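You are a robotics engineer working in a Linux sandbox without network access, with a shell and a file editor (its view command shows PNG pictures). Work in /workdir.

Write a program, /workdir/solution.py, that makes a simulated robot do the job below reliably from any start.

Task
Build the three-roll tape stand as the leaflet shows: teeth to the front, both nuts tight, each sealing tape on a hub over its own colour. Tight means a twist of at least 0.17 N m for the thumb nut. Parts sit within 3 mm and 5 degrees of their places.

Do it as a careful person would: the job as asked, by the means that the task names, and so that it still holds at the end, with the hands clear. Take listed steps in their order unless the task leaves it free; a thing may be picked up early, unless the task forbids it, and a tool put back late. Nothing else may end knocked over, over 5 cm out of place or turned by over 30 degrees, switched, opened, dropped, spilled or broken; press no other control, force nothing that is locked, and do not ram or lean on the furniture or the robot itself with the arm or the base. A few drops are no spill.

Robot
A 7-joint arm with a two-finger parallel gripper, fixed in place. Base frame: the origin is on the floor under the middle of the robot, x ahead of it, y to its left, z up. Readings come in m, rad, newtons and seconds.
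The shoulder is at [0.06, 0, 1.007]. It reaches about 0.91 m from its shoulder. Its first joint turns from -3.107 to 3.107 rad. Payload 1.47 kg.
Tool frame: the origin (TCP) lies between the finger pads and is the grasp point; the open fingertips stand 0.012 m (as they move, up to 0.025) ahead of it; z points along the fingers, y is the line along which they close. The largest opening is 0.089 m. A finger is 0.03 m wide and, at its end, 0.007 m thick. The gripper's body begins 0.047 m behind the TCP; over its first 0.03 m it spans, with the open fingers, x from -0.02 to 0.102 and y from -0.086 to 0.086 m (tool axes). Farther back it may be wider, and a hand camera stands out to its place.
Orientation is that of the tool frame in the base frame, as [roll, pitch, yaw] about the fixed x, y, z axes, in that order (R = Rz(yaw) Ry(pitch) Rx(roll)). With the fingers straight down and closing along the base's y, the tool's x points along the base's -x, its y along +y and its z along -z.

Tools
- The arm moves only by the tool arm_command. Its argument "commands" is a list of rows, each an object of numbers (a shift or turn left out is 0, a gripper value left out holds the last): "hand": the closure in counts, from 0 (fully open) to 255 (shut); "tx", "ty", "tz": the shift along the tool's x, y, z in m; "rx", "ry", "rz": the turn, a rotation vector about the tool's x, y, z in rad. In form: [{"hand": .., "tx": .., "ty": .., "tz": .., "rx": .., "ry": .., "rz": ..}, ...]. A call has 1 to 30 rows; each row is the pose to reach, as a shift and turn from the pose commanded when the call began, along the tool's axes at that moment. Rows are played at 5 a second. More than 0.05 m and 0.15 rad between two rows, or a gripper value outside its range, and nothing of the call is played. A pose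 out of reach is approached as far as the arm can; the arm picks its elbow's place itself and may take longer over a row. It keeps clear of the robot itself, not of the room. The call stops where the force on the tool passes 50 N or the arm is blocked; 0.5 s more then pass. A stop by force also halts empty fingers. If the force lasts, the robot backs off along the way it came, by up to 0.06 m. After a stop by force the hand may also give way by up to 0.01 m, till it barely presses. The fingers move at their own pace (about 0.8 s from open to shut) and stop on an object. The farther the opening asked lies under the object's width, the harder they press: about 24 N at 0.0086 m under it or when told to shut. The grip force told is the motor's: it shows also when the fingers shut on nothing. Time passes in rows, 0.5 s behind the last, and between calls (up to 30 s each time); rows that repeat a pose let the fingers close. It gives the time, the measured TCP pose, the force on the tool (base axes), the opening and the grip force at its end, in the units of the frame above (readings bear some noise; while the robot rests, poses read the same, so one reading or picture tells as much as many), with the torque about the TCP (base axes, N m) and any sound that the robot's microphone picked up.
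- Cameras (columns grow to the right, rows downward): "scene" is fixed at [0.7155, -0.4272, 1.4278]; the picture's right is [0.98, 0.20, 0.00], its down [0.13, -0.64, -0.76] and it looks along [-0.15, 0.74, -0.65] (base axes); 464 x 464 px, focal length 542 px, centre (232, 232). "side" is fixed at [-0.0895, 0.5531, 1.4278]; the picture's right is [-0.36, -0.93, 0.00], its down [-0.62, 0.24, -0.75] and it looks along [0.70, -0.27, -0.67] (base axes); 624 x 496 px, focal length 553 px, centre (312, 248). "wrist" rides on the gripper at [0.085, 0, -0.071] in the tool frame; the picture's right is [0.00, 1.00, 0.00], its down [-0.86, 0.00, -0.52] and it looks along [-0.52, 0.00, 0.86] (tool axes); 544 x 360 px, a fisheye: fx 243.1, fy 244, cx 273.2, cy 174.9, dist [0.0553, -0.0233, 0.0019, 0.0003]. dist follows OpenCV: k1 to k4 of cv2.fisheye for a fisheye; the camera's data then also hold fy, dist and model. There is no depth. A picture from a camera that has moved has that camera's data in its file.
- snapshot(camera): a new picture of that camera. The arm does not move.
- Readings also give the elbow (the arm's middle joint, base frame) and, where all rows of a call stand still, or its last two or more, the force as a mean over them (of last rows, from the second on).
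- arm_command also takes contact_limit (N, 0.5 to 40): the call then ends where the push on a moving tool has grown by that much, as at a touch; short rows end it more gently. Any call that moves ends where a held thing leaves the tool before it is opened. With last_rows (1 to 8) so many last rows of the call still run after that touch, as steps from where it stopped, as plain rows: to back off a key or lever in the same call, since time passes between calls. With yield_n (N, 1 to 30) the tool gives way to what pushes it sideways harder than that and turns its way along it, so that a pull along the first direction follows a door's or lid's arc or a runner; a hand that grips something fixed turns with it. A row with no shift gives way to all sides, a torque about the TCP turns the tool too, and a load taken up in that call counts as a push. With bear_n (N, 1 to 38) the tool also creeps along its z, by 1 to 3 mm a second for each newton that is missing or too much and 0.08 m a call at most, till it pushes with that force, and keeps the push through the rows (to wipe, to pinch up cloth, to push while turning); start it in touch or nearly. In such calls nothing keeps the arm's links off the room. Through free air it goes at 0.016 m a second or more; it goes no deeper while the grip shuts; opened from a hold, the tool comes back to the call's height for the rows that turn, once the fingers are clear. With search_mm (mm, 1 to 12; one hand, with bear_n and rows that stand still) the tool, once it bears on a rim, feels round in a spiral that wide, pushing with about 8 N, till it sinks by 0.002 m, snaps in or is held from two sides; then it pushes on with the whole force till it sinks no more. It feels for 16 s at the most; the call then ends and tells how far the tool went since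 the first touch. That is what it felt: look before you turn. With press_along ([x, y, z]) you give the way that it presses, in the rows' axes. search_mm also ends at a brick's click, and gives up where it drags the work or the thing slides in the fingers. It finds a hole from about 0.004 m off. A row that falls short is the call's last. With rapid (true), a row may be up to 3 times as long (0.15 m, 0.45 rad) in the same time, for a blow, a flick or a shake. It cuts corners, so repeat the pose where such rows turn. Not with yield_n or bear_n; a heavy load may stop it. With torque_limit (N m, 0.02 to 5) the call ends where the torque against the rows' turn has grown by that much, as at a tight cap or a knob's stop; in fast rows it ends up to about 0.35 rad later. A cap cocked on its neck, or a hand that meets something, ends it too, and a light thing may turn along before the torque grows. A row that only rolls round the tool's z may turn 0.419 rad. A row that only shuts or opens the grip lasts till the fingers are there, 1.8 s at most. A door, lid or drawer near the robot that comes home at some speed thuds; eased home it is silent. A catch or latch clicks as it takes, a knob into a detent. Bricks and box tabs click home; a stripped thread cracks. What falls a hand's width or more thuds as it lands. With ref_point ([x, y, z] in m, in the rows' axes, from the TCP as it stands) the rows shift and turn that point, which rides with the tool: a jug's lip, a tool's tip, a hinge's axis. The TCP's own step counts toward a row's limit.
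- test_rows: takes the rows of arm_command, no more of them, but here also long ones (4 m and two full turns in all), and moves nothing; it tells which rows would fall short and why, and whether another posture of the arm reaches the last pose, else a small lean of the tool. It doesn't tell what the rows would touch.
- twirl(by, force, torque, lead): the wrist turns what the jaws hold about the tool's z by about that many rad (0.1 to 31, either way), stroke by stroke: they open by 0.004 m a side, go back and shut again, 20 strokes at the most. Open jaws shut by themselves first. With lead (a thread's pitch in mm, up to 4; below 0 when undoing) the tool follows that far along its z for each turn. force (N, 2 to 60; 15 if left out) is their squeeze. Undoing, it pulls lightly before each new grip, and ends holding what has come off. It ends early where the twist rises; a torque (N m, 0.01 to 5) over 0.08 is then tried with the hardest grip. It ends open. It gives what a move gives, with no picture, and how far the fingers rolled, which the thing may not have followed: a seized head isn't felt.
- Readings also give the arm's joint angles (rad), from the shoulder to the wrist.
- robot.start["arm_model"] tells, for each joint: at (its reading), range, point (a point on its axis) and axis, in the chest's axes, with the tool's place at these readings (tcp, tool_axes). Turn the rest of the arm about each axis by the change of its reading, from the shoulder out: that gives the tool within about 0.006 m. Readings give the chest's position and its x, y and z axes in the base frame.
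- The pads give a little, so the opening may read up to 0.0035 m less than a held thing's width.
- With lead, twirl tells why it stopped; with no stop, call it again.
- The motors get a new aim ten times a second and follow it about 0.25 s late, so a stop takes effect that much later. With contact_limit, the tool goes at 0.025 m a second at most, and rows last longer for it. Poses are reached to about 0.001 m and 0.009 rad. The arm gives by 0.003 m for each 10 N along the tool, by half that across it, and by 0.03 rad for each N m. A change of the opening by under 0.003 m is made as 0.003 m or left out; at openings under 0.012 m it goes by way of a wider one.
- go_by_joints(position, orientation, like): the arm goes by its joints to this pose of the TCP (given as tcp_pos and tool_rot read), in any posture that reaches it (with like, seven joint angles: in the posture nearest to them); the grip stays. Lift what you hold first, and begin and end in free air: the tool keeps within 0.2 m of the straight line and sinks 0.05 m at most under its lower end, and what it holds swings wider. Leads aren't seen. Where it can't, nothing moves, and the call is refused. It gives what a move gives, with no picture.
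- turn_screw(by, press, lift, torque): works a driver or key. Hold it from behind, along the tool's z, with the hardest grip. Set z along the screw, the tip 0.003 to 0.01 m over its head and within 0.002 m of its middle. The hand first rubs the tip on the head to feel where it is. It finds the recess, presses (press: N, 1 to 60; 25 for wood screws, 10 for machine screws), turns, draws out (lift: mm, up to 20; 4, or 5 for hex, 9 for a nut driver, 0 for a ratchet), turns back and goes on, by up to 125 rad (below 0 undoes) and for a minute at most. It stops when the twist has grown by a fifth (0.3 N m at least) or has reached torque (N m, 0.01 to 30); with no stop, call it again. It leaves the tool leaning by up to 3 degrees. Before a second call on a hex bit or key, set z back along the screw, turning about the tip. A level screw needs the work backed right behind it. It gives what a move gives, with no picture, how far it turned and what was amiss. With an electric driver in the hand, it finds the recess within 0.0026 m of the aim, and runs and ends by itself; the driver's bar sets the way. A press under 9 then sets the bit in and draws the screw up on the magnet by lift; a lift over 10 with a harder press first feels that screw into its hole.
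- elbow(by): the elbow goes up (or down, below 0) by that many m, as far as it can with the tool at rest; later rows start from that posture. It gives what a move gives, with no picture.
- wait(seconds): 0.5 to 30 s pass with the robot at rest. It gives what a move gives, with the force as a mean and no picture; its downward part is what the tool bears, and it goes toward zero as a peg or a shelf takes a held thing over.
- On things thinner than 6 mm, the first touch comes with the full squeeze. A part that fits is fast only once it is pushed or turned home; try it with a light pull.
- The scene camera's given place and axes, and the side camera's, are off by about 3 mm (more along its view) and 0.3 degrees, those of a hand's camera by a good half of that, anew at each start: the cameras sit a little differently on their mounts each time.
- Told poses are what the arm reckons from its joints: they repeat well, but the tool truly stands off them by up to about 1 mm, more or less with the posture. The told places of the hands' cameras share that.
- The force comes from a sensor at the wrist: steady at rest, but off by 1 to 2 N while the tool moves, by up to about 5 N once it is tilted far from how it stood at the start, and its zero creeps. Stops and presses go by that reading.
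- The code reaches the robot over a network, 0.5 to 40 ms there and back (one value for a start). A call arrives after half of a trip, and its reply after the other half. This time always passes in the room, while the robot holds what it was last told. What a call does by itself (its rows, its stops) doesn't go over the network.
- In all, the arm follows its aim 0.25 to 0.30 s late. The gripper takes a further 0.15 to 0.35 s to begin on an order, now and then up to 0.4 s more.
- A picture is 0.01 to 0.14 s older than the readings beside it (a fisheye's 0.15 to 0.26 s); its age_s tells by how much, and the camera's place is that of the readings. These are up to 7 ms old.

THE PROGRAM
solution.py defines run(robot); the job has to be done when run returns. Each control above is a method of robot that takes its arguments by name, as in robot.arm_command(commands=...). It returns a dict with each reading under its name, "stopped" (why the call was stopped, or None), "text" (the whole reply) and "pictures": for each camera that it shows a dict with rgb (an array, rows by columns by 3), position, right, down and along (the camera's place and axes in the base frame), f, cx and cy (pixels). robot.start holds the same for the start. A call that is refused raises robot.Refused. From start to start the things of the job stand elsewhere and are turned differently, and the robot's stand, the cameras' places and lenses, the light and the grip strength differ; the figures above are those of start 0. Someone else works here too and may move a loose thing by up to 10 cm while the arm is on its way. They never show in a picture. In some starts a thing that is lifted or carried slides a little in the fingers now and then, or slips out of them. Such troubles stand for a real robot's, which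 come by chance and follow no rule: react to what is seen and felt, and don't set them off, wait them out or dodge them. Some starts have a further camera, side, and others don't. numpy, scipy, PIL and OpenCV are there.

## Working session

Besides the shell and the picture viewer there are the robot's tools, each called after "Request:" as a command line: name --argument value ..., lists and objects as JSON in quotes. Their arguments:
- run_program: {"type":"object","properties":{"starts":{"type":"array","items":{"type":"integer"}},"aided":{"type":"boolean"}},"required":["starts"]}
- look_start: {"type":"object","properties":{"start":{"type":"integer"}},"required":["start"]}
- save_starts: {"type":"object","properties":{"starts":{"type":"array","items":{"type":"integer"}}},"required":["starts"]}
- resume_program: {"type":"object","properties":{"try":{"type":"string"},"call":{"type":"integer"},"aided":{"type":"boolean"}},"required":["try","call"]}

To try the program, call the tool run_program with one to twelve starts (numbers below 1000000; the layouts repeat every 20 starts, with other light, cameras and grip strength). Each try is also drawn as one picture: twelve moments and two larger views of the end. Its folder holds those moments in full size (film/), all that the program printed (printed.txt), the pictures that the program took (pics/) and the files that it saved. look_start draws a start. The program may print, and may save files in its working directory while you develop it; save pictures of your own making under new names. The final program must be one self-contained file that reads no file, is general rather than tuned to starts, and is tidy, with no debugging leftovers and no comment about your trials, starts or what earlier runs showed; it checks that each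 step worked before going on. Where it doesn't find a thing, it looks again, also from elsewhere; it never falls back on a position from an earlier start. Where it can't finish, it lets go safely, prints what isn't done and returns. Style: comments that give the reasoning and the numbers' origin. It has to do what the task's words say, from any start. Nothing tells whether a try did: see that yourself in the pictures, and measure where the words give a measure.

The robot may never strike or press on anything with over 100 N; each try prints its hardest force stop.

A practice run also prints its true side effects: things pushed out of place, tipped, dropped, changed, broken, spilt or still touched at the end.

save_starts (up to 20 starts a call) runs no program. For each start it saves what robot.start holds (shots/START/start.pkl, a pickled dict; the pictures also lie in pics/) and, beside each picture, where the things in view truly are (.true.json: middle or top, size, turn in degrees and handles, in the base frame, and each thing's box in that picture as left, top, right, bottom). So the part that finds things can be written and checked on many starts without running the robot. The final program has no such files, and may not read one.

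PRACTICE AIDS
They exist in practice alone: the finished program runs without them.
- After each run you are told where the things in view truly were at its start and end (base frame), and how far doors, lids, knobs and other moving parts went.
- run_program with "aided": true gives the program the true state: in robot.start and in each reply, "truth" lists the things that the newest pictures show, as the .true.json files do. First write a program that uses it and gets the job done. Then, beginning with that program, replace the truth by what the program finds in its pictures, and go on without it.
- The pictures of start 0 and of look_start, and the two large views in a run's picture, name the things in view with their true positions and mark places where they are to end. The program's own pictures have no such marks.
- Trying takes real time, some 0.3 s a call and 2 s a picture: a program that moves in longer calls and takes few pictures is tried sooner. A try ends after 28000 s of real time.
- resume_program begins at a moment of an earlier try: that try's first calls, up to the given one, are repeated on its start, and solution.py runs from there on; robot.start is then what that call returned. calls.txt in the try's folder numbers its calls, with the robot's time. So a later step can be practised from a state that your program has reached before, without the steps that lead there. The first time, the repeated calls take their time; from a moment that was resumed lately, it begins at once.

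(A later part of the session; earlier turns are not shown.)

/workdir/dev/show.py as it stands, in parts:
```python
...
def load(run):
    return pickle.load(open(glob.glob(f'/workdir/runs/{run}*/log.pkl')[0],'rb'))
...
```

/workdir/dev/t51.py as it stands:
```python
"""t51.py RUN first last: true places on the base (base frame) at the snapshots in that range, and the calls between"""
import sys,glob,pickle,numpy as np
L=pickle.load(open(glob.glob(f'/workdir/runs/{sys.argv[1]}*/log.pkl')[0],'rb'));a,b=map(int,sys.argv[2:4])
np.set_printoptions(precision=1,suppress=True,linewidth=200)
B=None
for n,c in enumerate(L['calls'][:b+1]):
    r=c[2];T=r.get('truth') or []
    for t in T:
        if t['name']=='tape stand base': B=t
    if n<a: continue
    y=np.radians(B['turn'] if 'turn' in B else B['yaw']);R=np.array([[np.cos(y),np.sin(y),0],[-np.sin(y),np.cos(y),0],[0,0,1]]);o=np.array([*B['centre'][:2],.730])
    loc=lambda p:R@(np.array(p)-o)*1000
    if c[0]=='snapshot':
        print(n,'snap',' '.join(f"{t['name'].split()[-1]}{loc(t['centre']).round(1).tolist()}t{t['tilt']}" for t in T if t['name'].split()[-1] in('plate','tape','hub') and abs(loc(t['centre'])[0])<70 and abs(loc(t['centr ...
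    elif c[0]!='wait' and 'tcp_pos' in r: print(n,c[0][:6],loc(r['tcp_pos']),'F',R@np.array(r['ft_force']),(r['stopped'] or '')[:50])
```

```bash
cd /workdir/dev && export OMP_NUM_THREADS=1 && python t51.py 046_start244 380 504 | grep -v "^[0-9]* test" | cut -c1-260 | sed 's/plate\[[^]]*\]t0//g' | tail -90; sed -n 150,204p ../runs/046_start244/log.txt | cut -c1-200
```

```text
387 arm_co [-15.5  25.2  90.6] F [-1.3  0.6  0.1] 
388 arm_co [-15.7  25.4 110.1] F [-0.8  0.5 -0.1] 
389 arm_co [-15.2  25.  140.9] F [-1.1  0.2 -0.1] 
391 snap tape[-45.3,25.0,59.0]t90hub[-43.1,24.8,60.0]t90
393 arm_co [-15.3  25.2 144.1] F [-1.1  0.3 -0.1] 
394 go_by_ [  9.5 127.9 152.7] F [-0.6  1.2 -0.3] 
395 go_by_ [ 34.1 230.  144. ] F [ 0.4  0.7 -0.3] 
396 arm_co [ 35.6 229.4 120.6] F [ 0.3  0.9 -0.3] 
398 snap tape[-45.3,25.0,59.0]t90hub[-43.1,24.8,60.0]t90
399 arm_co [ 35.4 229.1  83.4] F [-0.1  0.9 -0.2] 
401 snap tape[-45.3,25.0,59.0]t90hub[-43.1,24.8,60.0]t90
402 arm_co [ 35.  229.2  55.5] F [ 0.3  0.9 -0.7] 
403 arm_co [ 35.  229.1  55.6] F [ 0.2  0.6 -0.2] 
404 arm_co [ 35.2 229.   70.5] F [-0.   0.9 -0.7] 
405 arm_co [ 36.2 228.5 123.6] F [-0.2  0.9 -0.6] 
406 arm_co [ 36.2 228.6 123.7] F [-0.1  0.9 -0.4] 
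408 arm_co [ 36.2 228.6 123.6] F [-0.1  0.8 -0.6] 
409 arm_co [ 36.4 228.1 163.8] F [ 0.1  0.8 -0.4] 
411 arm_co [ 36.4 228.4 180.7] F [ 0.3  0.7 -0.3] 
412 go_by_ [112.2 237.2 176.7] F [-0.1  0.7 -0.3] 
413 arm_co [112.7 236.3 176.6] F [-0.   0.6 -0.4] 
415 snap tape[-45.3,25.0,59.0]t90hub[-43.1,24.8,60.0]t90
416 go_by_ [101.1 250.7 186.3] F [-0.5  0.4 -0.4] 
417 go_by_ [ 89.7 264.6 178.8] F [-0.5  0.8 -0.1] 
418 arm_co [ 90.2 266.  179.9] F [-0.5  0.5 -0.6] 
420 snap tape[-45.3,25.0,59.0]t90hub[-43.1,24.8,60.0]t90
421 go_by_ [101.8 251.9 185.1] F [-0.5  0.6 -0.3] 
422 go_by_ [113.1 237.4 176.6] F [-0.8  0.7 -0.8] 
423 arm_co [112.7 237.3 177.4] F [-0.9  0.4 -0.2] 
425 snap tape[-45.3,25.0,59.0]t90hub[-43.1,24.8,60.0]t90
426 go_by_ [ 88.7 218.6 177.5] F [-0.4  0.3 -0.2] 
427 go_by_ [ 64.4 200.5 177. ] F [-0.4  0.6 -0.7] 
428 arm_co [ 64.4 200.3 176.9] F [-0.3  0.5 -0.5] 
430 snap tape[-45.3,25.0,59.0]t90hub[-43.1,24.8,60.0]t90
431 go_by_ [ 66.1 198.7 185.8] F [-0.6  0.6 -0.5] 
432 go_by_ [ 67.5 197.4 179. ] F [-0.9  0.8 -0.6] 
433 arm_co [ 67.4 197.2 179. ] F [-0.7  0.9 -0.3] 
435 snap tape[-45.3,25.0,59.0]t90hub[-43.1,24.8,60.0]t90
436 go_by_ [ 65.9 198.8 185.5] F [-0.6  0.5 -0.1] 
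437 go_by_ [ 65.2 200.7 177.1] F [-1.1  0.3 -0.4] 
438 arm_co [ 65.1 200.6 177.1] F [-1.1  0.3 -0.4] 
440 snap tape[-45.3,25.0,59.0]t90hub[-43.1,24.8,60.0]t90
442 go_by_ [  0.6 237.  143.9] F [-1.2  0.5 -0.3] 
443 arm_co [  0.8 238.5 112.7] F [-0.8  0.5 -0.2] 
445 snap tape[-45.3,25.0,59.0]t90hub[-43.1,24.8,60.0]t90
446 arm_co [  0.4 237.7  75. ] F [-1.4  0.7 -0.7] 
448 snap tape[-45.3,25.0,59.0]t90hub[-43.1,24.8,60.0]t90
449 arm_co [  0.3 238.   46.8] F [-1.4  0.2 -0.1] 
450 arm_co [  0.3 238.   46.8] F [-1.1  0.3 -0.1] 
451 arm_co [  0.6 237.6  62.6] F [-1.3  0.3 -0.5] 
452 arm_co [  0.7 237.8 148.6] F [-1.1  0.6 -0.5] 
454 snap tape[-45.3,25.0,59.0]t90hub[-43.1,24.8,60.0]t90
456 go_by_ [-25.9  51.3 148.8] F [-1.3 -0.  -0.3] 
457 go_by_ [ -51.6 -135.6  148. ] F [-1.3  0.2 -0.2] 
458 arm_co [ -52.  -134.7   58.5] F [-1.3  0.2 -0.6] 
460 snap tape[-45.3,25.0,59.0]t90hub[-43.1,24.8,60.0]t90
462 arm_co [ -51.7 -136.1   43.2] F [-1.2  0.2 -0.3] 
463 arm_co [ -51.6 -136.    33.2] F [-1.4  0.   0.1] stopped in row 6: the force on the tool changed by
464 arm_co [ -51.6 -136.    33.2] F [-1.2  0.1  0.2] stopped in row 2: the force on the tool changed by
465 arm_co [ -51.5 -136.1   33.1] F [-1.4  0.  -0.3] 
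466 arm_co [ -51.2 -135.9   53.4] F [-1.1  0.1  0. ] 
467 arm_co [ -51.4 -136.    82.8] F [-0.9 -0.1 -0.5] 
469 arm_co [ -51.4 -135.8  143.7] F [-1.1  0.2 -0.3] 
470 go_by_ [ 30.2  50.4 148.1] F [-1.1  0.1 -0.4] 
471 go_by_ [112.4 237.3 141.1] F [-0.8  0.4 -0.4] 
472 arm_co [112.  236.5 143.2] F [-0.9  0.4 -0.6] 
474 snap tape[-45.3,25.0,59.0]t90hub[-43.1,24.8,60.0]t90
475 go_by_ [101.3 250.9 151. ] F [-0.5  0.6 -0.2] 
476 go_by_ [ 89.9 265.5 144.2] F [-0.9  0.7 -0.1] 
477 arm_co [ 89.9 265.5 144.2] F [-1.   0.7 -0.2] 
479 snap tape[-45.3,25.0,59.0]t90hub[-43.1,24.8,60.0]t90
480 go_by_ [101.2 251.4 150.5] F [-0.7  0.5 -0.2] 
481 go_by_ [113.3 238.  142.3] F [-1.3  0.1 -0.5] 
482 arm_co [112.  237.  142.3] F [-1.   0.5 -0.2] 
484 snap tape[-45.3,25.0,59.0]t90hub[-43.1,24.8,60.0]t90
485 go_by_ [ 31.   57.2 141.6] F [-0.9 -0.  -0.5] 
486 go_by_ [ -50.3 -123.5  142.4] F [-0.5  0.5 -0.5] 
487 arm_co [ -50.1 -123.2  140.9] F [-0.9  0.3 -0.5] 
489 snap tape[-45.3,25.0,59.0]t90hub[-43.1,24.8,60.0]t90
490 go_by_ [ -28.5 -129.3  150.8] F [-1.1  0.6 -0.3] 
491 go_by_ [  -7.8 -134.6  144.5] F [-1.4  0.6 -0.3] 
492 arm_co [  -7.3 -135.4  143.4] F [-1.1  0.4 -0.4] 
494 snap tape[-45.3,25.0,59.0]t90hub[-43.1,24.8,60.0]t90
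495 go_by_ [ -28.8 -128.6  150.9] F [-1.1  0.3 -0.3] 
496 go_by_ [ -50.7 -122.2  142.3] F [-0.9  0.1 -0.5] 
497 arm_co [ -49.  -122.2  141.5] F [-0.9  0.2 -0.4] 
499 snap tape[-45.3,25.0,59.0]t90hub[-43.1,24.8,60.0]t90
501 go_by_ [ -53.4 -145.   143.5] F [-0.7  1.1 -0.5] 
502 arm_co [ -54.7 -146.    96.8] F [-0.2  0.7 -0.4] 
504 snap tape[-45.3,25.0,59.0]t90hub[-43.1,24.8,60.0]t90
[366 v61 474s]   refit tape on its hub [ 0.   0.   0.3  0.  -0.  -0. ] 0.73 
[366 v61 475s]   refit tape on its hub [-0. -0. -0.  0. -0. -0.] 0.75 
[367 v61 475s]   feel left 1.2 calls 1 [ 0.9 -0.9 -0.3]
[373 v62 481s]   held tape on its hub [-13.2   0.7   8.1  -0.1  23.7   2.1] 0.69 w56.8 err [-0.  0. -2.] tilt 0 SLID
[381 v63 489s]   held tape on its hub [ 0.2 -0.1  0.6 -0.4  1.8 -0.8] 0.67 w56.8 err [ 1.  1. -1.] tilt 92 
[381 v63 489s]   refit base [ 0.3  0.  -0.3  0.   0.  -1. ] 0.60 
[385 v64 491s]   held tape on its hub [ 0.2 -0.1  0.1 -0.1  2.8 -0.3] 0.65 w56.8 err [ 1. -0. -2.] tilt 92 
[385 v64 491s]   refit base [ 0.2  0.1 -0.1  0.   0.   0.1] 0.62 
[387 v64 493s]   feel left 0.9 calls 1 [0.4 0.9 1.4]
[387 v64 493s]   offer True [-15.2   0.6  -0.3   1.7  -1.1   3. ]
[392 v65 496s]   refit base [-0.3  0.  -0.1  0.   0.   0. ] 0.62 
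[392 v65 496s]   stays tape on its hub 1 0.52/0.60 [ -1   0   0 -15 -24   0] err [-1. -3. -0.] tilt 90
[392 v65 496s] ADVANCE ['fitting a roll of tape'] []
[393 v65 497s] choose roll hub ('cost 0.0 w31 lean 30/30 room 10.3', [783.0, 249.0, 766.0], [0.0, 0.0, 1.0])
[399 v66 500s]   refit roll hub [-0.3 -0.3  0.   0.   0.   0. ] 0.78 
[402 v67 502s]   refit roll hub [0.4 0.1 0.  0.  0.  0. ] 0.84 
[402 v67 502s]   refit roll hub [-0.1 -0.  -0.1  0.   0.  -0. ] 0.78 
[403 v67 502s]   feel left 0.3 calls 1 [ 0.7 -0.6 -0.7]
[409 v67 506s] DROP roll hub h 67
Trying again: dropped on purpose
[410 v67 507s] ADVANCE ['fitting a roll of tape'] []
[426 v70 518s]   best roll holder [701. 201. 729.] up [0.0, 0.0, 1.0] 0.72 err [-0. -0. 12.] tilt 0
[426 v70 518s] spy 10 r 120 roll holder [701. 201. 729.] up [0.0, 0.0, 1.0] 0.72 err [-0. -0. -0.] tilt 0
[426 v70 518s]   stays sealing tape 3 0.73/0.73 [ 0  0  1 -6  6  0] err [ 1.  0. -1.] tilt 0
[426 v70 518s]   stays sealing tape 3 0.73/0.73 [ 0  0  1 -6  6  0] err [ 1.  0. -1.] tilt 0
[426 v70 519s] tape is sealing tape [783. 249. 766.] [0. 0. 1.]
[441 v73 532s]   best roll holder [701. 201. 730.] up [0.0, 0.0, 1.0] 0.73 err [-0. -0. 12.] tilt 0
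[441 v73 532s] spy 11 r 120 roll holder [701. 201. 730.] up [0.0, 0.0, 1.0] 0.73 err [-0. -0.  0.] tilt 0
[441 v73 532s]   stays sealing tape 3 0.72/0.73 [  0   0   1 -10   1   0] err [ 1.  0. -1.] tilt 0
[441 v73 533s]   GONE roll hub 3 0.05/0.10 [3 0 7 0 7 0] err [-14. -21. 107.] tilt 81
[441 v73 539s] spy 12 r 160 roll hub [739. 318. 757.] up [-0.99, 0.0, 0.14] 0.60 err [ 0. -0. -0.] tilt 81
[441 v73 539s] ADVANCE ['fitting a roll of tape'] []
[442 v73 543s] choose roll hub None
[442 v73 550s] choose roll hub ('cost 0.3 w31 lean 23/23 room 4.5', [425.0, 499.0, 743.0], [-1.0, 0.0, 0.1])
[446 v74 554s]   refit roll hub [ 0.5  0.1  0.5  3.4  0.  -0.5] 0.63 
[449 v75 555s]   refit roll hub [-0.1  0.1 -0.1  2.7  0.  -0.4] 0.60 
[449 v75 555s]   refit roll hub [ 0.1 -0.1  0.  -0.7  0.   0.1] 0.62 
[450 v75 556s]   feel left 0.3 calls 1 [ 0.7  1.2 -0.1]
[456 v76 560s]   held roll hub [-0.2  0.7 -0.1 -1.4  6.8  2.6] 0.63 w30.8 err [ 0. -0. -1.] tilt 81 
[462 v77 565s]   held roll hub [-0.5  0.3 -0.4 -0.8 -0.2  1.8] 0.63 w30.8 err [-0. -0. -0.] tilt 81 
[465 v77 567s]   feel left 2.1 calls 2 [0.5 1.1 0.2]
[468 v77 568s] ADVANCE ['fitting a roll of tape'] ['roll hub']
[485 v80 582s]   best roll holder [701. 201. 730.] up [0.0, 0.0, 1.0] 0.72 err [-0.  0. 12.] tilt 0
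[485 v80 582s] spy 13 r 120 roll holder [701. 201. 730.] up [0.0, 0.0, 1.0] 0.72 err [-0.  0.  0.] tilt 0
[485 v80 583s]   stays sealing tape 3 0.76/0.76 [ 0  0  0 -1  8  0] err [ 1.  0. -1.] tilt 0
[485 v80 583s]   stays sealing tape 3 0.76/0.76 [ 0  0  0 -1  8  0] err [ 1.  0. -1.] tilt 0
[485 v80 583s] tape is sealing tape [783. 249. 766.] [0. 0. 1.]
[500 v83 605s]   best base [524. 410. 730.] up [0.0, 0.0, 1.0] 0.58 err [ 1. -0.  5.] tilt 0
[500 v83 605s] spy 14 r 120 base [524. 410. 730.] up [0.0, 0.0, 1.0] 0.58 err [ 1. -0.  1.] tilt 0
[500 v83 610s]   best rest of rod and bar [273. 515. 731.] up [0.0, 0.0, 1.0] 0.61 
[500 v83 610s] spy 15 r 120 rest of rod and bar [273. 515. 731.] up [0.0, 0.0, 1.0] 0.61 
[500 v83 611s]   stays cheek plate 3 0.63/0.62 [-2  0  0 -5 26 14] err [ 1. -0. -0.] tilt 0
[500 v83 612s]   stays guide rod 3 0.53/0.53 [  0   0   0 -11  -5   0] err [ 0. -1. -0.] tilt 9
[500 v83 613s]   stays roll hub 3 0.45/0.48 [2 0 0 3 2 0] err [1. 1. 0.] tilt 81
[500 v83 613s] ADVANCE ['fitting a roll of tape'] []
```

```bash
cd /workdir && cat src/g_job.py
```

```text
# ---------------------------------------------------------------- picking and placing

DROP = 4  # from how high a part may be let fall onto the desk, where the pads would touch before it does


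class Handler(Bench):
    def __init__(self, robot):
        super().__init__(robot)
        self.handling = handlings()
        self.grasp = None
        self.dice = np.random.default_rng(0)

    def room(self, tool, grasp, part):
        """How many mm the hand keeps from the desk and from all parts but this one."""
        hand = hand_shape(grasp.width, grasp.opening)
        room = hand.span(tool)[0] - self.desk
        for shape, pose in self.others(part):
            if room > -1:
                room = min(room, separation(hand, tool, shape, pose))
        return room

    def roomy(self, part, poses, grasp, fall=0):
        """Those of the part's poses where the hand has room for this grasp, each with a cost for how tight it is."""
        for pose in poses:
            tool = pose @ grasp.pose
            # Leaning farther, the gripper's body lies on the desk. The closing line tilts most to let a part fall over.
            if tool[2, 2] < -np.cos(68 * DEG) and abs(tool[2, 1]) < np.sin((59 if fall else 46.5) * DEG):
                room = self.room(shift(z=fall) @ tool, grasp, part)
                if room > -1:  # the models are no finer than that
                    cost = max(10 - room, 0) / 20 + max(2 - room, 0) / 2 + 3 * abs(tool[2, 1])
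                    yield cost + part.failures * self.dice.random(), pose  # not the same mistake again

    def easiest(self, part, poses, grasp, bound, fall=0):
        """Of the part's poses, the one where the grasp leaves the hand most room and the arm most ease."""
        best, least = None, bound
        for cost, pose in sorted(self.roomy(part, poses, grasp, fall), key=lambda entry: entry[0]):
            if cost < least:
                tool = pose @ grasp.pose
                over = self.aloft(backed(tool, 65), part.shape.span(pose)[0] + 65)
                cost += self.arm.posture(over, [backed(tool, 65), tool], bound=least - cost)[1]
            if cost < least:
                best, least = pose, cost
        return best, least

    def handy(self, part, pose, grasps):
        """Whether one of the grasps could easily take the part after it was let go in this pose."""
        starts = [settled(part.shape, pose) @ alike for alike in part.shape.symmetries]
        return any(self.easiest(part, starts, grasp, 3.0)[0] is not None for grasp in grasps)

    def choose(self, part, grasps, ends, fall=0):
        """The best way to take the part where it lies and put it at one of the ends, or None."""
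        starts = [part.pose @ alike for alike in part.shape.symmetries]
        best, least = None, 30.0
        for grasp in sorted(grasps, key=lambda grasp: grasp.cost):
            start, taking = self.easiest(part, starts, grasp, least - grasp.cost)
            if start is not None:
                end, putting = self.easiest(part, ends, grasp, least - grasp.cost - taking, fall)
                if end is not None:
                    best, least = Way(grasp, start, end), grasp.cost + taking + putting
        return best

    def kit(self):
        """The outline round the base and the holders. What lies inside is sure to be desk."""
        things = [part for part in self.parts if part.shape in STANDING and part is not self.leaflet]
        return ConvexHull(np.vstack([place(part.pose, part.shape.corners)[:, :2] for part in things]))

    def places(self, part):
        """Lists of free poses to lay the part down in, the most useful attitude first."""
        if part.shape in (TAPE, ROLL):
            rails = [self.holder.pose @ pose for pose in RAIL_PLACES]
            yield [pose @ yaw @ flip for pose in rails if self.fits_in(part, shift(z=12) @ pose, 3)
                   for yaw in yaws(20) for flip in part.shape.flips]
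        kit, spots = self.kit(), []
        for x, y in itertools.product(*map(np.arange, kit.min_bound, kit.max_bound, (20, 20))):
            reach = self.arm.reach(shift(x, y))
            if (kit.equations @ (x, y, 1)).max() < -30 and 300 < reach < 640:  # where the hand can lean any way
                room = self.clearance([(x, y, self.desk + 3)], part)
                if room > 10:
                    spots.append((min(room, 80) - abs(reach - 450) / 10, shift(x, y, self.desk)))
        spots.sort(key=lambda entry: -entry[0])
        handling, cradle, onward = self.handling[part.shape], self.of(CRADLE)[0], []
        for rest in handling.rests:
            rest = shift(z=-part.shape.span(rest)[0]) @ rest
            poses = [cradle.pose @ shift(0, -5, 16) @ yaw @ rest for yaw in yaws(180) if part.shape is BAR]
            chosen, poses = [], [pose for pose in poses if self.fits_in(part, pose, 8, cradle)]
            for _, at in spots:
                if len(chosen) < 3 and all(apart(at, other) > 50 for other in chosen):
                    free = [pose for pose in (at @ yaw @ rest for yaw in yaws(30)) if self.fits_in(part, pose, 8)]
                    chosen, poses = chosen + [at] * bool(free), poses + free
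            # Best are those from which it can be fitted, then those from which it can be turned to an earlier rest.
            for grasps in (handling.fitting, onward):
                yield [pose for pose in poses if self.handy(part, pose, grasps)]
            yield poses
            onward += [grasp for grasp in handling.turning if any(self.roomy(part, poses, grasp, DROP))]

    def tool_for(self, pose):
        return pose @ inv(self.grip)

    def holds(self):
        """Whether the part is still between the fingers; if not, it counts as lost."""
        self.arm.rest()
        if self.held and self.arm.width < 0.35 * self.grasp.width:  # on the 8 mm rod they may read 4.5 mm
            self.held.pose = self.arm.pose @ self.grip
            self.held.lost, self.held = True, None
        return self.held is not None

    def regrip(self, view):
        """Refits the held part, which may have slid down between the pads and turned a little."""
        if not self.holds():
            raise Trouble("a part slipped out of the fingers")
        part, held = self.held, view.tool @ self.grip
        axes = view.tool @ turn(Y, np.arctan2(-view.tool[2, 0], -view.tool[2, 2]))  # z is the way down
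        fits = []
        for slid in (0, 3, 6, 9, 12, 15):
            spread = (1, 1, 2, 0.005, 0.04, 0.01) if slid else (0.5, 1, 0.5, 0.005, 0.01, 0.01)
            pose, support = refine([view], part.shape, shift(*slid * axes[:3, 2]) @ held, spread,
                                   reaches=(4, 4, 2.5, 1.5, 1.5), axes=axes)
            fits.append((support - (0.05 + 0.003 * slid if slid else 0), pose))  # a slide has to show clearly
        merit, pose = max(fits, key=lambda fit: fit[0])
        part.pose = pose if merit > 0.2 else held
        self.grip = inv(view.tool) @ part.pose

    def pick(self, part, way):
        arm, grasp = self.arm, way.grasp
        part.pose = way.start
        part.failures += 1
        self.go(backed(part.pose @ grasp.pose, 65), [part.pose @ grasp.pose], grasp.opening)
        first = self.look()
        self.track(part, [first], 5)
        arm.move(backed(part.pose @ grasp.pose, 28))
        second = self.look()
        self.track(part, [second], 3)
        self.track(part, [first, second])
        part.lost = True  # until the fingers have it
        if arm.feel(part.pose @ grasp.pose, 6) > 4:
            raise Trouble(f"the fingers met something at the {part.shape.name}")
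        arm.jaws(0)
        if not -5 < arm.width - grasp.width < 3:  # the pads give by up to 3.5 mm
            if arm.width < 2 and part.failures > 1:
                part.decoys.append(part.pose)
            arm.jaws(grasp.opening)
            raise Trouble(f"the fingers missed the {part.shape.name}")
        self.held, self.grasp, self.grip = part, grasp, inv(arm.pose) @ part.pose
        part.lost, part.failures, part.decoys = False, 0, []
        arm.move(backed(arm.aim, 15), 5)
        self.rise()
        self.regrip(self.look())

    def carry(self, end, above):
        """Brings the held part over its end pose."""
        last, goal = self.tool_for(end), self.tool_for(shift(z=above) @ end)
        if self.held.shape is ROLL and self.grip[2, 2] < -0.3:
            # The hub is loose in the roll, but with upright fingers its flange stays on top however the wrist spins.
            upright = spot(goal) @ turn(Z, heading(goal)) @ DOWN
            if self.arm.posture(self.aloft(upright), [goal, last])[1] < 30:
                self.rise()
                self.arm.travel(self.aloft(upright), [goal, last], self.aloft)
                return self.arm.move(goal)
        self.go(goal, [last])

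    def let_go(self):
        part, arm = self.held, self.arm
        part.pose, part.lost = arm.pose @ self.grip, True  # until it has been seen at rest
        arm.jaws(self.grasp.width + self.handling[part.shape].release)
        self.held = None
        arm.move(backed(arm.aim, 20), 10)
        arm.move(shift(z=30) @ arm.aim)

    def lay(self, end):
        self.carry(end, 25)
        self.regrip(self.look())
        self.arm.move(self.tool_for(shift(z=10) @ end), 10)
        self.arm.feel(self.tool_for(shift(z=-2) @ end), 3)
        part = self.held
        self.let_go()
        part.pose = settled(part.shape, end)

    def shunt(self, part):
        """Lays the part down in the open, in an attitude from which it can be fitted or turned further."""
        for ends in self.places(part):
            way = ends and self.choose(part, self.handling[part.shape].turning, ends, DROP)
            if way:
                self.pick(part, way)
                self.lay(way.end)
                return True
        return False

    def exits(self, part):
        """Level ways along which the part could slide, as headings and lengths; the most freeing first."""
        shape, others, kit, ways = part.shape, self.others(part), self.kit(), []
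        flat = levelled(shape, part.pose)
        flat = shift(z=self.desk - shape.span(flat)[0]) @ flat

        def gaps(pose):
            return np.array([separation(shape, pose, other, at) for other, at in others])

        def outside(pose):
            return (kit.equations @ (*place(pose, shape.corners.mean(0))[:2], 1)).max()

        least = gaps(part.pose).clip(max=0) - 2
        long = flat[:3, np.ptp(shape.corners, axis=0).argmax()]
        for angle in np.arange(0, 360, 10) * DEG:
            yaw = turn(Z, np.arctan2(long[1], long[0]) + angle)
            step = SAME
            for length in range(20, 181, 20):
                steps = (shift(*place(yaw, (20, aside, 0))) @ step for aside in (0, -3, 3))  # what it grazes guides it
                step = next((step for step in steps if (gaps(step @ part.pose) > least).all()), None)
                # The desk may end 35 mm outside the kit, so a part is never pushed farther out than 30.
                if step is None or outside(step @ flat) > max(outside(flat), 30):
                    break
                astray = max(outside(step @ flat) - 10, 0) + max(self.arm.reach(step @ flat) - 660, 0)
                askew = np.sin(2 * angle) ** 2  # pushed at a corner, it only swings aside
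                cost = length / 10 + astray / 3 + 30 * askew - min(gaps(step @ flat).min(), 25)
                ways.append((cost + 10 * part.failures * self.dice.random(), yaw, length))
        return [way[1:] for way in sorted(ways, key=lambda way: way[0])]

    def stroke(self, part, yaw, length):
        """The tool's first and last pose to push the part along that way with shut fingertips, or None."""
        hand, middle = hand_shape(0, 0), place(part.pose, part.shape.corners.mean(0))
        line = shift(*middle[:2], self.desk) @ yaw
        # The tips go just over the desk, a holder or the base; much over the part's middle they would ride over it.
        heights = [height for height in (3, 8, 17, 27, 40) if self.desk + height < middle[2] + 4]
        # Their flat side steers best, their edge fits into more gaps, and a leaning hand reaches farther.
        holds = [(0, 90), (0, 270), (0, 0), (0, 180), (30, 90), (30, 270), (30, 180)]
        for (lean, spin), height in itertools.product(holds, heights):
            tips = pinch(0, shift(z=height) @ turn(Z, spin * DEG), lean, 0, (15 - lean / 2, 0), 0)
            tools = {x: line @ shift(x) @ tips.pose for x in range(-140, 201, 5)}
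            touch = next((x for x in range(-130, 1, 5) if separation(hand, tools[x], part.shape, part.pose) < -1), None)
            if touch is not None:
                first, last = tools[touch - 10], tools[touch + length]
                if (all(self.room(tools[x], tips, part) > 1 for x in range(touch - 10, touch + length + 1, 10))
                        and self.arm.posture(self.aloft(first), [first, last], bound=10)[1] < 10):
                    return first, last
        return None

    def rake(self, part):
        """Pushes a part that no grasp can take out into the open."""
        arm = self.arm
        for yaw, length in self.exits(part)[:60]:
            stroke = self.stroke(part, yaw, length)
            if stroke:
                first, last = stroke
                self.go(shift(z=45) @ first, stroke, 0)
                part.lost, part.failures = True, part.failures + 1
                if arm.feel(first, 3) < 4:
                    pushed = max(length - arm.feel(last, 5), 0)
                    part.pose = shift(*pushed * yaw[:3, 0]) @ part.pose
                    arm.anchor()
                    arm.move(shift(*-4 * yaw[:3, 0]) @ arm.aim)
                arm.move(shift(z=45) @ arm.aim)
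                return True
        return False

    def set_aside(self):
        """Lays down what the fingers hold, as it is held."""
        part = self.held
        grasp = self.grasp._replace(pose=inv(self.grip))
        for ends in self.places(part):
            end, _ = self.easiest(part, ends, grasp, 30.0, DROP)
            if end is not None:
                return self.lay(end)
        self.arm.feel(shift(z=self.desk - part.shape.span(self.arm.pose @ self.grip)[0]) @ self.arm.pose)
        self.let_go()

    def offer(self, target, seat):
        """Lines the held part up over its seat by what the camera sees and lowers it. Tells if it got there."""
        arm, part, handling = self.arm, self.held, self.handling[self.held.shape]
        self.carry(target.pose @ seat, handling.looks[0])
        for height in handling.looks[1:]:
            view = self.look()
            self.regrip(view)
            self.track(target, [view], 2 if target is self.base else 4)
            arm.move(self.tool_for(shift(z=height) @ target.pose @ seat), 15)
        goal = self.tool_for(target.pose @ seat)
        low = -1.5
        while part.shape is ROLL and low < handling.fall - 2 and self.room(shift(z=low) @ goal, self.grasp, part) < 0:
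< truncated lines 279-289 >
...n(part.shape, part.pose, target.shape, target.pose) < 20]
        for group, pushed in ((strayed, in_the_way), (parts, parts)):
            # A part that is caught in a slot only drags its holder along, so the others are pushed first.
            pushed = sorted(pushed, key=lambda part: part.failures - 3 * self.fits_in(part, part.pose, -3))
            if (any(self.transfer(part, target, seats) for part in group)
                    or any(map(self.shunt, group)) or any(map(self.rake, pushed))):
                return
        for part in parts:
            part.lost = True  # a fresh look may show more room
        raise Trouble(f"the {parts[0].shape.name} can't be taken where it lies")

    def transfer(self, part, target, seats):
        handling = self.handling[part.shape]
        way = seats and self.choose(part, handling.fitting, [target.pose @ seat for seat in seats], handling.fall or 2)
        if not way:
            return False
        seat = inv(target.pose) @ way.end
        self.pick(part, way)
        # A part can turn unseen about the fingers' closing line, so later tries aim beside the seat, across that line.
        # For a roll the first of them goes to the left, away from where its flange catches on a plate.
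        across = np.cross((seat @ way.grasp.pose)[:3, 1], Z)
        for aside in (0, 0, 1.7, -1.7, 3.4, -3.4):
            try:
                if self.offer(target, shift(*aside * across) @ seat):
                    break
            except Trouble:
                if not (target.lost and self.holds()):
                    raise
                self.find(target)
        else:
            for twin in self.of(part.shape):  # one of them may be in the seat already
                twin.lost = twin is not part and twin not in self.riders(self.base)
            raise Trouble(f"the {part.shape.name} doesn't go in")
        self.let_go()
        self.confirm(part, target, seat)
        return True

    def confirm(self, part, target, seat):
        """Looks whether the part sits; unless it clearly does, it stays lost, to be looked at from all round."""
        view = self.look()
        part.pose = target.pose @ seat
        self.track(target, [view])
        part.pose = target.pose @ seat
        self.stays(part, [view])


# ---------------------------------------------------------------- the job

NUT_SEATS = [shift(x, STUD_Y, POST_TOP + 15) for x in (-STUD_X, STUD_X)]  # on the 8 mm bar
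THREAD = 5.3  # a nut slips down its stud till this far over its seat; the pitch is 0.8 mm
# The flange goes to the right, with the tape and flange together centred in the bay.
ROLL_SEATS = [shift(x - 0.75, AXLE_Y, AXLE_Z) @ TIPPED for x in BAYS]

Step = namedtuple("Step", "name parts action")


class Job(Handler):
    def __init__(self, robot):
        super().__init__(robot)
        self.tapes = []      # from the left bay to the right
        self.inspected = False

    def match_colours(self, patches, views):
        """Pairs tapes and patches so that their hues agree best."""
        face = 22 * Shape.spokes(Z, 24) + 12 * Z
        tapes = self.of(TAPE)
        tints = {tape: unit(sum(view.tint(place(tape.pose, face)) for view in views)) for tape in tapes}
        self.tapes = max(itertools.permutations(tapes),
                         key=lambda order: sum(tints[tape] @ unit(patch) for tape, patch in zip(order, patches)))

    def draw_base(self):
        """Draws the base nearer if the wrist would have to go beyond 690 mm; it reaches 724."""
        arm, base = self.arm, self.base
        # The wrist is over the studs, and 135 mm to the right of a roll, for which the hand leans.
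        spots = [(x, STUD_Y, 0) for x in (-STUD_X, STUD_X)] + [(SLOTS[0], 0, 0), (BAYS[2] + 135, AXLE_Y, 0)]

        def farthest(pose):
            return np.linalg.norm((place(pose, spots) - arm.shoulder)[:, :2], axis=1).max()

        if farthest(base.pose) < 690 or self.riders(base):
            return False
        points = np.vstack([place(pose, shape.points) for shape, pose in self.others(base)])
        points[:, 2] = self.desk + 10

        def cost(step):
            pose = base.pose @ nudge(step)
            return (np.hypot(*step[:2]) + 100 * abs(step[5])
                    + 5 * max(35 - BASE.clearance(place(inv(pose), points)), 0))

        ticks = range(-120, 121, 15)
        steps = [(x, y, 0, 0, 0, yaw * DEG) for x in ticks for y in ticks for yaw in range(-45, 46, 15)]
        goal = base.pose @ nudge(min((step for step in steps if farthest(base.pose @ nudge(step)) < 680), key=cost))
        # The fingers go into the two middle slots and take the 29 mm between them.
        grasps = [pinch(lean / 20, shift(z=BASE_TOP) @ turn(Z, yaw * DEG), lean, 29, (15, 6 - lean / 4), 6)
                  for yaw in (90, -90) for lean in (0, 10)]
        way = self.choose(base, grasps, [goal])
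        if not way:
            raise Trouble("the base is out of reach")
        grasp = way.grasp.pose
        self.go(shift(z=70) @ base.pose @ grasp, [base.pose @ grasp, goal @ grasp], 35)
        self.track(base, [self.look()], 5)
        arm.move(shift(z=15) @ base.pose @ grasp)
        base.lost = True  # it twists in the fingers by several degrees, so it has to be found anew
        if arm.feel(base.pose @ grasp) > 3:
            raise Trouble("the fingers missed the base's slots")
        arm.jaws(0)
        try:
            # At 18 N the base is over the payload, so it slides on the desk; the arm lags under the drag.
            arm.move(goal @ grasp, 6, within=25)
        finally:
            arm.anchor()
            base.pose = arm.pose @ inv(grasp)
            base.pose = shift(*base.pose[:2, 3], self.desk) @ turn(Z, heading(base.pose))
            arm.jaws(35)
        arm.move(shift(z=70) @ arm.aim)
        return True

    def tighten(self, nut, seat):
        """Runs the nut down its thread, then turns on in steps till the wrist reads a clear excess of twist."""
        arm, base = self.arm, self.base

        def tool(yaw):
            # The fingertips stay just over the bar's blade, where they cover 5.5 mm of the seated nut.
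            return spot(base.pose @ seat) @ turn(Z, yaw) @ pinch(0, shift(z=7), 0, 24, (15, 5.5)).pose

        outward = arm.azimuth(nut.pose)
        yaw = outward + min(np.arange(-180, 180, 30) * DEG,
                            key=lambda angle: arm.posture(tool(outward + angle))[1] + abs(angle) / 3)
        self.go(shift(z=35) @ tool(yaw), [tool(yaw)], 36)
        view = self.look()
        self.track(base, [view])
        self.track(nut, [view])
        nut.lost = True
        if arm.feel(tool(yaw)) > 3:
            raise Trouble("the fingers met something at the thumb nut")
        for part in self.of(PLATE) + self.of(BAR):
            part.fast = True
        # Six turns seat the nut. The hand creeps up by as much as 1 mm a stroke, so it is set anew after each turn.
        for _ in range(12):
            arm.read(arm.robot.twirl(by=6.3, torque=0.2, lead=0.8))
            seated = "twist" in (arm.stopped or "")
            if arm.width < 30:
                arm.jaws(36)
            arm.anchor()
            arm.move(tool(heading(arm.pose)), 3)
            if seated:
                break
        twists = [0.0]
        if seated:
            zero = arm.torque[2]
            arm.jaws(0)
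            # The twist grows by about 0.03 N m a step and reads to 0.02; it dips if the pads ride over a
            # corner of the nut, and they slip near 0.35.
            while len(twists) < 17 and min(twists[-2:]) < 0.24:
                arm.play([arm.aim @ turn(Z, 0.025 * k) for k in (1, 2, 3)])
                twists.append(arm.torque[2] - zero)
        arm.jaws(34)
        arm.move(shift(z=45) @ arm.aim)
        nut.tight = max(twists) > 0.21  # the task's 0.17 N m and twice what the reading errs
        self.confirm(nut, base, seat)

    def fit_roll(self, tape, seat):
        """One move toward the tape's seat: onto the rails, then a hub into it, then both into the stand."""
        if tape.shape is ROLL:
            return self.bring([tape], self.base, [seat] if tape.pose[2, 2] > 0.9 else [])
        # Only on the rails, 25 mm high, has the hub's axle room under the tape.
        if abs(tape.pose[2, 2]) < 0.995 or abs(tape.pose[2, 3] - self.desk - 37) > 3:
            return self.bring([tape], self.holder, [])
        hubs = sorted(self.of(HUB), key=lambda hub: apart(hub.pose, tape.pose))
        lost = next((hub for hub in hubs if hub.lost), None)
        if lost:
            self.find_tape(tape)
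            return tape.shape is TAPE and self.find(lost)
        tape.pose = spot(tape.pose)
        self.bring(hubs, tape, yaws(20))
        for hub in hubs:
            if not hub.lost and sits(HUB, hub.pose, tape.pose):
                self.parts.remove(hub)
                tape.shape = ROLL

    def find_tape(self, tape):
        """Finds a tape and, if a hub is missing, sees whether that is in it."""
        last, hubbed = tape.pose, tape.shape is ROLL
        if hubbed:
            self.parts.append(Part(HUB, last, lost=True))
        tape.shape = TAPE
        views = self.find(tape)
        hub = next((hub for hub in reversed(self.of(HUB)) if hub.lost), None)

        def flanged(pose):
            """How likely this is the flange's side. It may stand 8 mm proud; in doubt it has stayed where it was."""
            fits = (refine(views, roll_shape(proud), pose, (0.5, 0.5, 0.5, 0.01, 0.01, 0.01), self.others(tape),
                           (2.5, 1.5)) for proud in (0, 4, 8))
            return max(fit[1] for fit in fits) + 0.02 * pose[:3, 2] @ last[:3, 2]

        pose = max((pose for pose in (tape.pose, tape.pose @ DOWN) if pose[2, 2] > -0.3), key=flanged)
        rings = (place(pose, radius * Shape.spokes(Z, 24) + 12 * Z) for radius in (13.5, 9))
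        core, hole = (np.vstack([view.colours(ring) for view in views]).max(1) for ring in rings)
        # A flange is evenly dark, while a bare card core is twice as bright as its hole, or more.
        # The faces of a tape on its rim may not show, so it keeps what it had till it is seen lying flat.
        if pose[2, 2] > 0.5 and len(core) and len(hole):
            hubbed = np.percentile(core, 25) < 1.4 * np.median(hole)
        if hub and hubbed:
            self.parts.remove(hub)
            tape.shape, tape.pose = ROLL, spun(ROLL, pose)
        elif hub and apart(hub.pose, last) < 1:
            hub.pose = tape.pose

    def inspect(self):
        """Looks the stand over from all round; what doesn't show where it should counts as lost."""
        views = self.circle(self.base.pose, 140)
        self.track(self.base, views)
        for part in self.riders(self.base):
            self.stays(part, views)
        self.inspected = True

    def sitting(self, shape, seat):
        return next((part for part in self.of(shape)
                     if not part.lost and sits(shape, part.pose, self.base.pose @ seat)), None)

    def on_stud(self, seat):
        """The nut on this seat's stud and its height over the seat. It may be on the thread, so it is never pulled."""
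        for nut in self.of(NUT):
            x, y, height = place(inv(self.base.pose @ seat), nut.pose[:3, 3])
            if not nut.lost and np.hypot(x, y) < 6 and -5 < height < THREAD + 4:
                return nut, height
        return None, 0

    def progress(self):
        """The leaflet's steps that aren't done, in order; and the parts that are in their seats."""
        steps, seated = [], []

        def fit(shape, seats):
            free = [part for part in self.of(shape) if part not in seated]
            self.bring(free, self.base, seats)

        rod_seats = [shift(0, ROD_Y, ROD_Z) @ yaw @ TIPPED for yaw in yaws(180)]
        for shape, seats in [*((PLATE, [shift(x, 0, SLOT_FLOOR)]) for x in SLOTS),
                             (ROD, rod_seats), (BAR, [shift(0, STUD_Y, POST_TOP)])]:
            seated.append(self.sitting(shape, seats[0]))
            if not seated[-1]:
                steps.append(Step(f"fitting a {shape.name}", self.of(shape), functools.partial(fit, shape, seats)))
        for seat in NUT_SEATS:
            nut, height = self.on_stud(seat)
            seated.append(nut)
            if not nut:
                seats = [shift(z=THREAD) @ seat @ yaw for yaw in yaws(30)]
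                steps.append(Step("fitting a thumb nut", self.of(NUT), functools.partial(fit, NUT, seats)))
            elif not nut.tight or height > 2.5:
                steps.append(Step("tightening a thumb nut", [], functools.partial(self.tighten, nut, seat)))
        for tape, seat in zip(self.tapes, ROLL_SEATS):
            if tape is self.sitting(ROLL, seat):
                seated.append(tape)
            else:
                steps.append(Step("fitting a roll of tape", [tape], functools.partial(self.fit_roll, tape, seat)))
        return steps, seated

    def advance(self):
        """Makes one move toward the finished stand. Returns False once there is none left."""
        if self.holds():
            self.set_aside()
        # A hub may be hidden under its tape, so it is searched for only once that is on the rails.
        lost = next((part for part in self.parts if part.lost and part.shape is not HUB), None)
        steps, seated = self.progress()
        if lost in self.tapes:
            self.find_tape(lost)
        elif lost:
            self.find(lost)
        elif steps:
            self.inspected = False
            litter = [part for part in self.riders(self.base) if part not in seated + steps[0].parts]
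            # Only on the desk does a nut's height tell for sure which way up it lies.
            litter += [nut for nut in self.of(NUT) if nut not in seated and NUT.span(nut.pose)[0] > self.desk + 5]
            if not self.draw_base() and not any(map(self.shunt, litter)):
                steps[0].action()
        elif self.inspected:
            return False
        else:
            self.inspect()
        return True

    def build(self):
        self.match_colours(*self.survey())
        troubles = 0
        for _ in range(150):  # 18 moves if all goes well
            try:
                if not self.advance():
                    return
            except (Trouble, self.arm.robot.Refused) as trouble:
                print(f"Trying again: {trouble}")
                troubles += 1
                if troubles > 25:
                    break


def run(robot):
    job = Job(robot)
    try:
        job.build()
    except (Trouble, robot.Refused) as trouble:
        print(f"Giving up: {trouble}")
    try:
        if job.holds():
            job.set_aside()
        job.rise()
    except (Trouble, robot.Refused) as trouble:
        print(f"The hand could not be cleared: {trouble}")
    left = [step.name for step in job.progress()[0]] if job.tapes else ["everything"]
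    print("Not done: " + ", ".join(left) if left else "The tape stand is built.")
```

```bash
cd /workdir/dev && export OMP_NUM_THREADS=1 && python t51.py 046_start244 366 392 | grep -v "^[0-9]* test" | cut -c1-300; cat > t60.py <<'EOF'
"""Final true offsets of tapes and hubs in their bays, for aided runs"""
import sys,glob,pickle,numpy as np
rows=[]
for f in sorted(glob.glob('/workdir/runs/04[3-6]*/log.pkl')):
    L=pickle.load(open(f,'rb'))
    last=None
    B=None;S={}
    for c in L['calls']:
        T=c[2].get('truth') if isinstance(c[2],dict) else None
        if not T or c[0]!='snapshot': continue
        names=[t['name'] for t in T]
        if 'tape stand base' in names and names.count('sealing tape')==3 and names.count('roll hub')==3: last=T
    if not last: continue
    B=[t for t in last if t['name']=='tape stand base'][0]
    y=np.radians(B['turn'] if 'turn' in B else B['yaw']);R=np.array([[np.cos(y),np.sin(y),0],[-np.sin(y),np.cos(y),0],[0,0,1]]);o=np.array([*B['centre'][:2],.730])
    loc=lambda p:R@(np.array(p)-o)*1000
    out=[]
    for name in('sealing tape','roll hub'):
        P=sorted([loc(t['centre']) for t in last if t['name']==name],key=lambda p:p[0])
        out.append([p[0]-b if abs(p[2]-59.5)<3 and abs(p[1]-25)<3 else np.nan for p,b in zip(P,(-42,0,42))])
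    print(f.split('/')[3],np.round(out[0],1),np.round(out[1],1)); rows.append(out)
rows=np.array(rows);print(np.nanmean(rows,0),np.nanstd(rows,0))
EOF
python t60.py
```

```text
366 arm_co [145.2 247.9  46.5] F [ 0.5  1.2 -0.3] 
367 arm_co [145.1 248.1  47.1] F [ 1.   1.1 -0.4] 
368 arm_co [144.9 248.1  62.4] F [ 0.7  1.4 -0.2] 
369 arm_co [144.7 248.  145.1] F [ 0.7  1.4 -0.9] 
371 snap plate[-62.6,-0.4,42.0]t0plate[-21.5,0.7,42.0]t0plate[20.8,1.2,42.0]t0plate[62.6,0.4,42.0]t0
373 arm_co [144.3 247.8 160.5] F [ 0.6  1.3 -0.9] 
374 go_by_ [ 90.9 172.6 164.6] F [ 0.2  0.9 -1.1] 
375 go_by_ [ 37.3  98.8 172.6] F [-0.2  0.6 -0.5] 
376 go_by_ [-16.   24.3 173.4] F [-0.5  0.7 -0.8] 
377 arm_co [-15.9  25.2 130.7] F [-1.   0.5 -0.5] 
379 snap plate[-62.6,-0.4,42.0]t0plate[-21.5,0.7,42.0]t0plate[20.8,1.2,42.0]t0plate[62.6,0.4,42.0]t0tape[-42.1,25.1,115.0]t92hub[-43.1,24.8,114.0]t92
381 arm_co [-15.3  25.5 115.7] F [-0.7  0.6 -0.3] 
383 snap plate[-62.6,-0.4,42.0]t0plate[-21.5,0.7,42.0]t0plate[20.8,1.2,42.0]t0plate[62.6,0.4,42.0]t0tape[-42.1,25.1,100.0]t92hub[-42.1,25.1,99.0]t92
385 arm_co [-15.6  25.6  98. ] F [-1.1  0.6 -0.6] 
386 arm_co [-15.7  25.2  91.1] F [-1.   0.1  1.4] 
387 arm_co [-15.5  25.2  90.6] F [-1.3  0.6  0.1] 
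388 arm_co [-15.7  25.4 110.1] F [-0.8  0.5 -0.1] 
389 arm_co [-15.2  25.  140.9] F [-1.1  0.2 -0.1] 
391 snap plate[-63.0,0.5,42.0]t0plate[-21.5,0.7,42.0]t0plate[20.8,1.2,42.0]t0plate[62.6,0.4,42.0]t0tape[-45.3,25.0,59.0]t90hub[-43.1,24.8,60.0]t90
043_start180 [nan nan nan] [nan nan nan]
043_start182 [nan nan nan] [nan nan nan]
043_start185 [nan nan nan] [nan nan nan]
043_start187 [nan nan nan] [nan nan nan]
043_start191 [nan nan nan] [nan nan nan]
043_start193 [nan nan nan] [nan nan nan]
043_start196 [nan nan nan] [nan nan nan]
043_start198 [nan nan nan] [nan nan nan]
044_start204 [nan nan nan] [nan nan nan]
044_start206 [-2.   0.  -2.3] [-2.  -0.7 -2.3]
044_start208 [  nan -40.3 -42. ] [1.7 0.  nan]
044_start210 [-0.9 -0.3  0.3] [-2.3 -0.3  0.3]
044_start212 [-2.4 -0.4  0.3] [-2.4 -0.8 -0.1]
044_start214 [-1.2  0.7  0.9] [-1.2  0.7  0.9]
044_start216 [-1.1 -0.3 -0.3] [-1.1 -0.3 -0.3]
044_start217 [-1.7  1.1  0.3] [-1.7  1.1  0.3]
045_start221 [ 0.7  0.3 -0.3] [ 1.5  0.3 -0.3]
045_start223 [  nan -40.7   nan] [  nan -40.7   nan]
045_start224 [ 0.8 -0.1 -0.4] [-0.2 -0.1 -0.4]
045_start228 [ 0.2 -2.1 -1.9] [ 0.2 -1.3 -0.2]
045_start229 [ 0.2 -3.4 -0.2] [ 0.6 -0.2 -0.2]
045_start235 [ 0.6 -0.2 -1.6] [ 0.6 -0.2 -1.6]
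045_start237 [ 0.5  0.3 -0.4] [0.5 0.3 0.3]
045_start239 [ 1.1 -1.6  1.1] [1.1 0.7 1.1]
046_start231 [-1.5 -0.1 -0.1] [-0.1 -0.1 -0.9]
046_start238 [-0.4  0.6 -0.3] [ 0.5  1.4 -0.3]
046_start243 [0.4 0.8 0.3] [0.4 0.8 0.3]
046_start244 [-3.3 -0.7 -0.9] [-1.1 -1.6 -0.9]
046_start245 [-0.3 -0.2 -0.6] [-0.3 -0.2 -0.6]
046_start248 [-0.8  1.5  1.1] [-0.8  1.5  0.2]
046_start256 [-0.3 -0.3 -0.9] [ 0.5 -0.3 -0.3]
046_start259 [-2.1  1.6  0.7] [0.2 0.7 0.7]
[[-0.65096489 -3.64400455 -2.14674613]
 [-0.25172465 -1.7116255  -0.19856821]] [[ 1.16848742 11.41885528  8.73794907]
 [ 1.15483568  8.34220853  0.77382716]]
```

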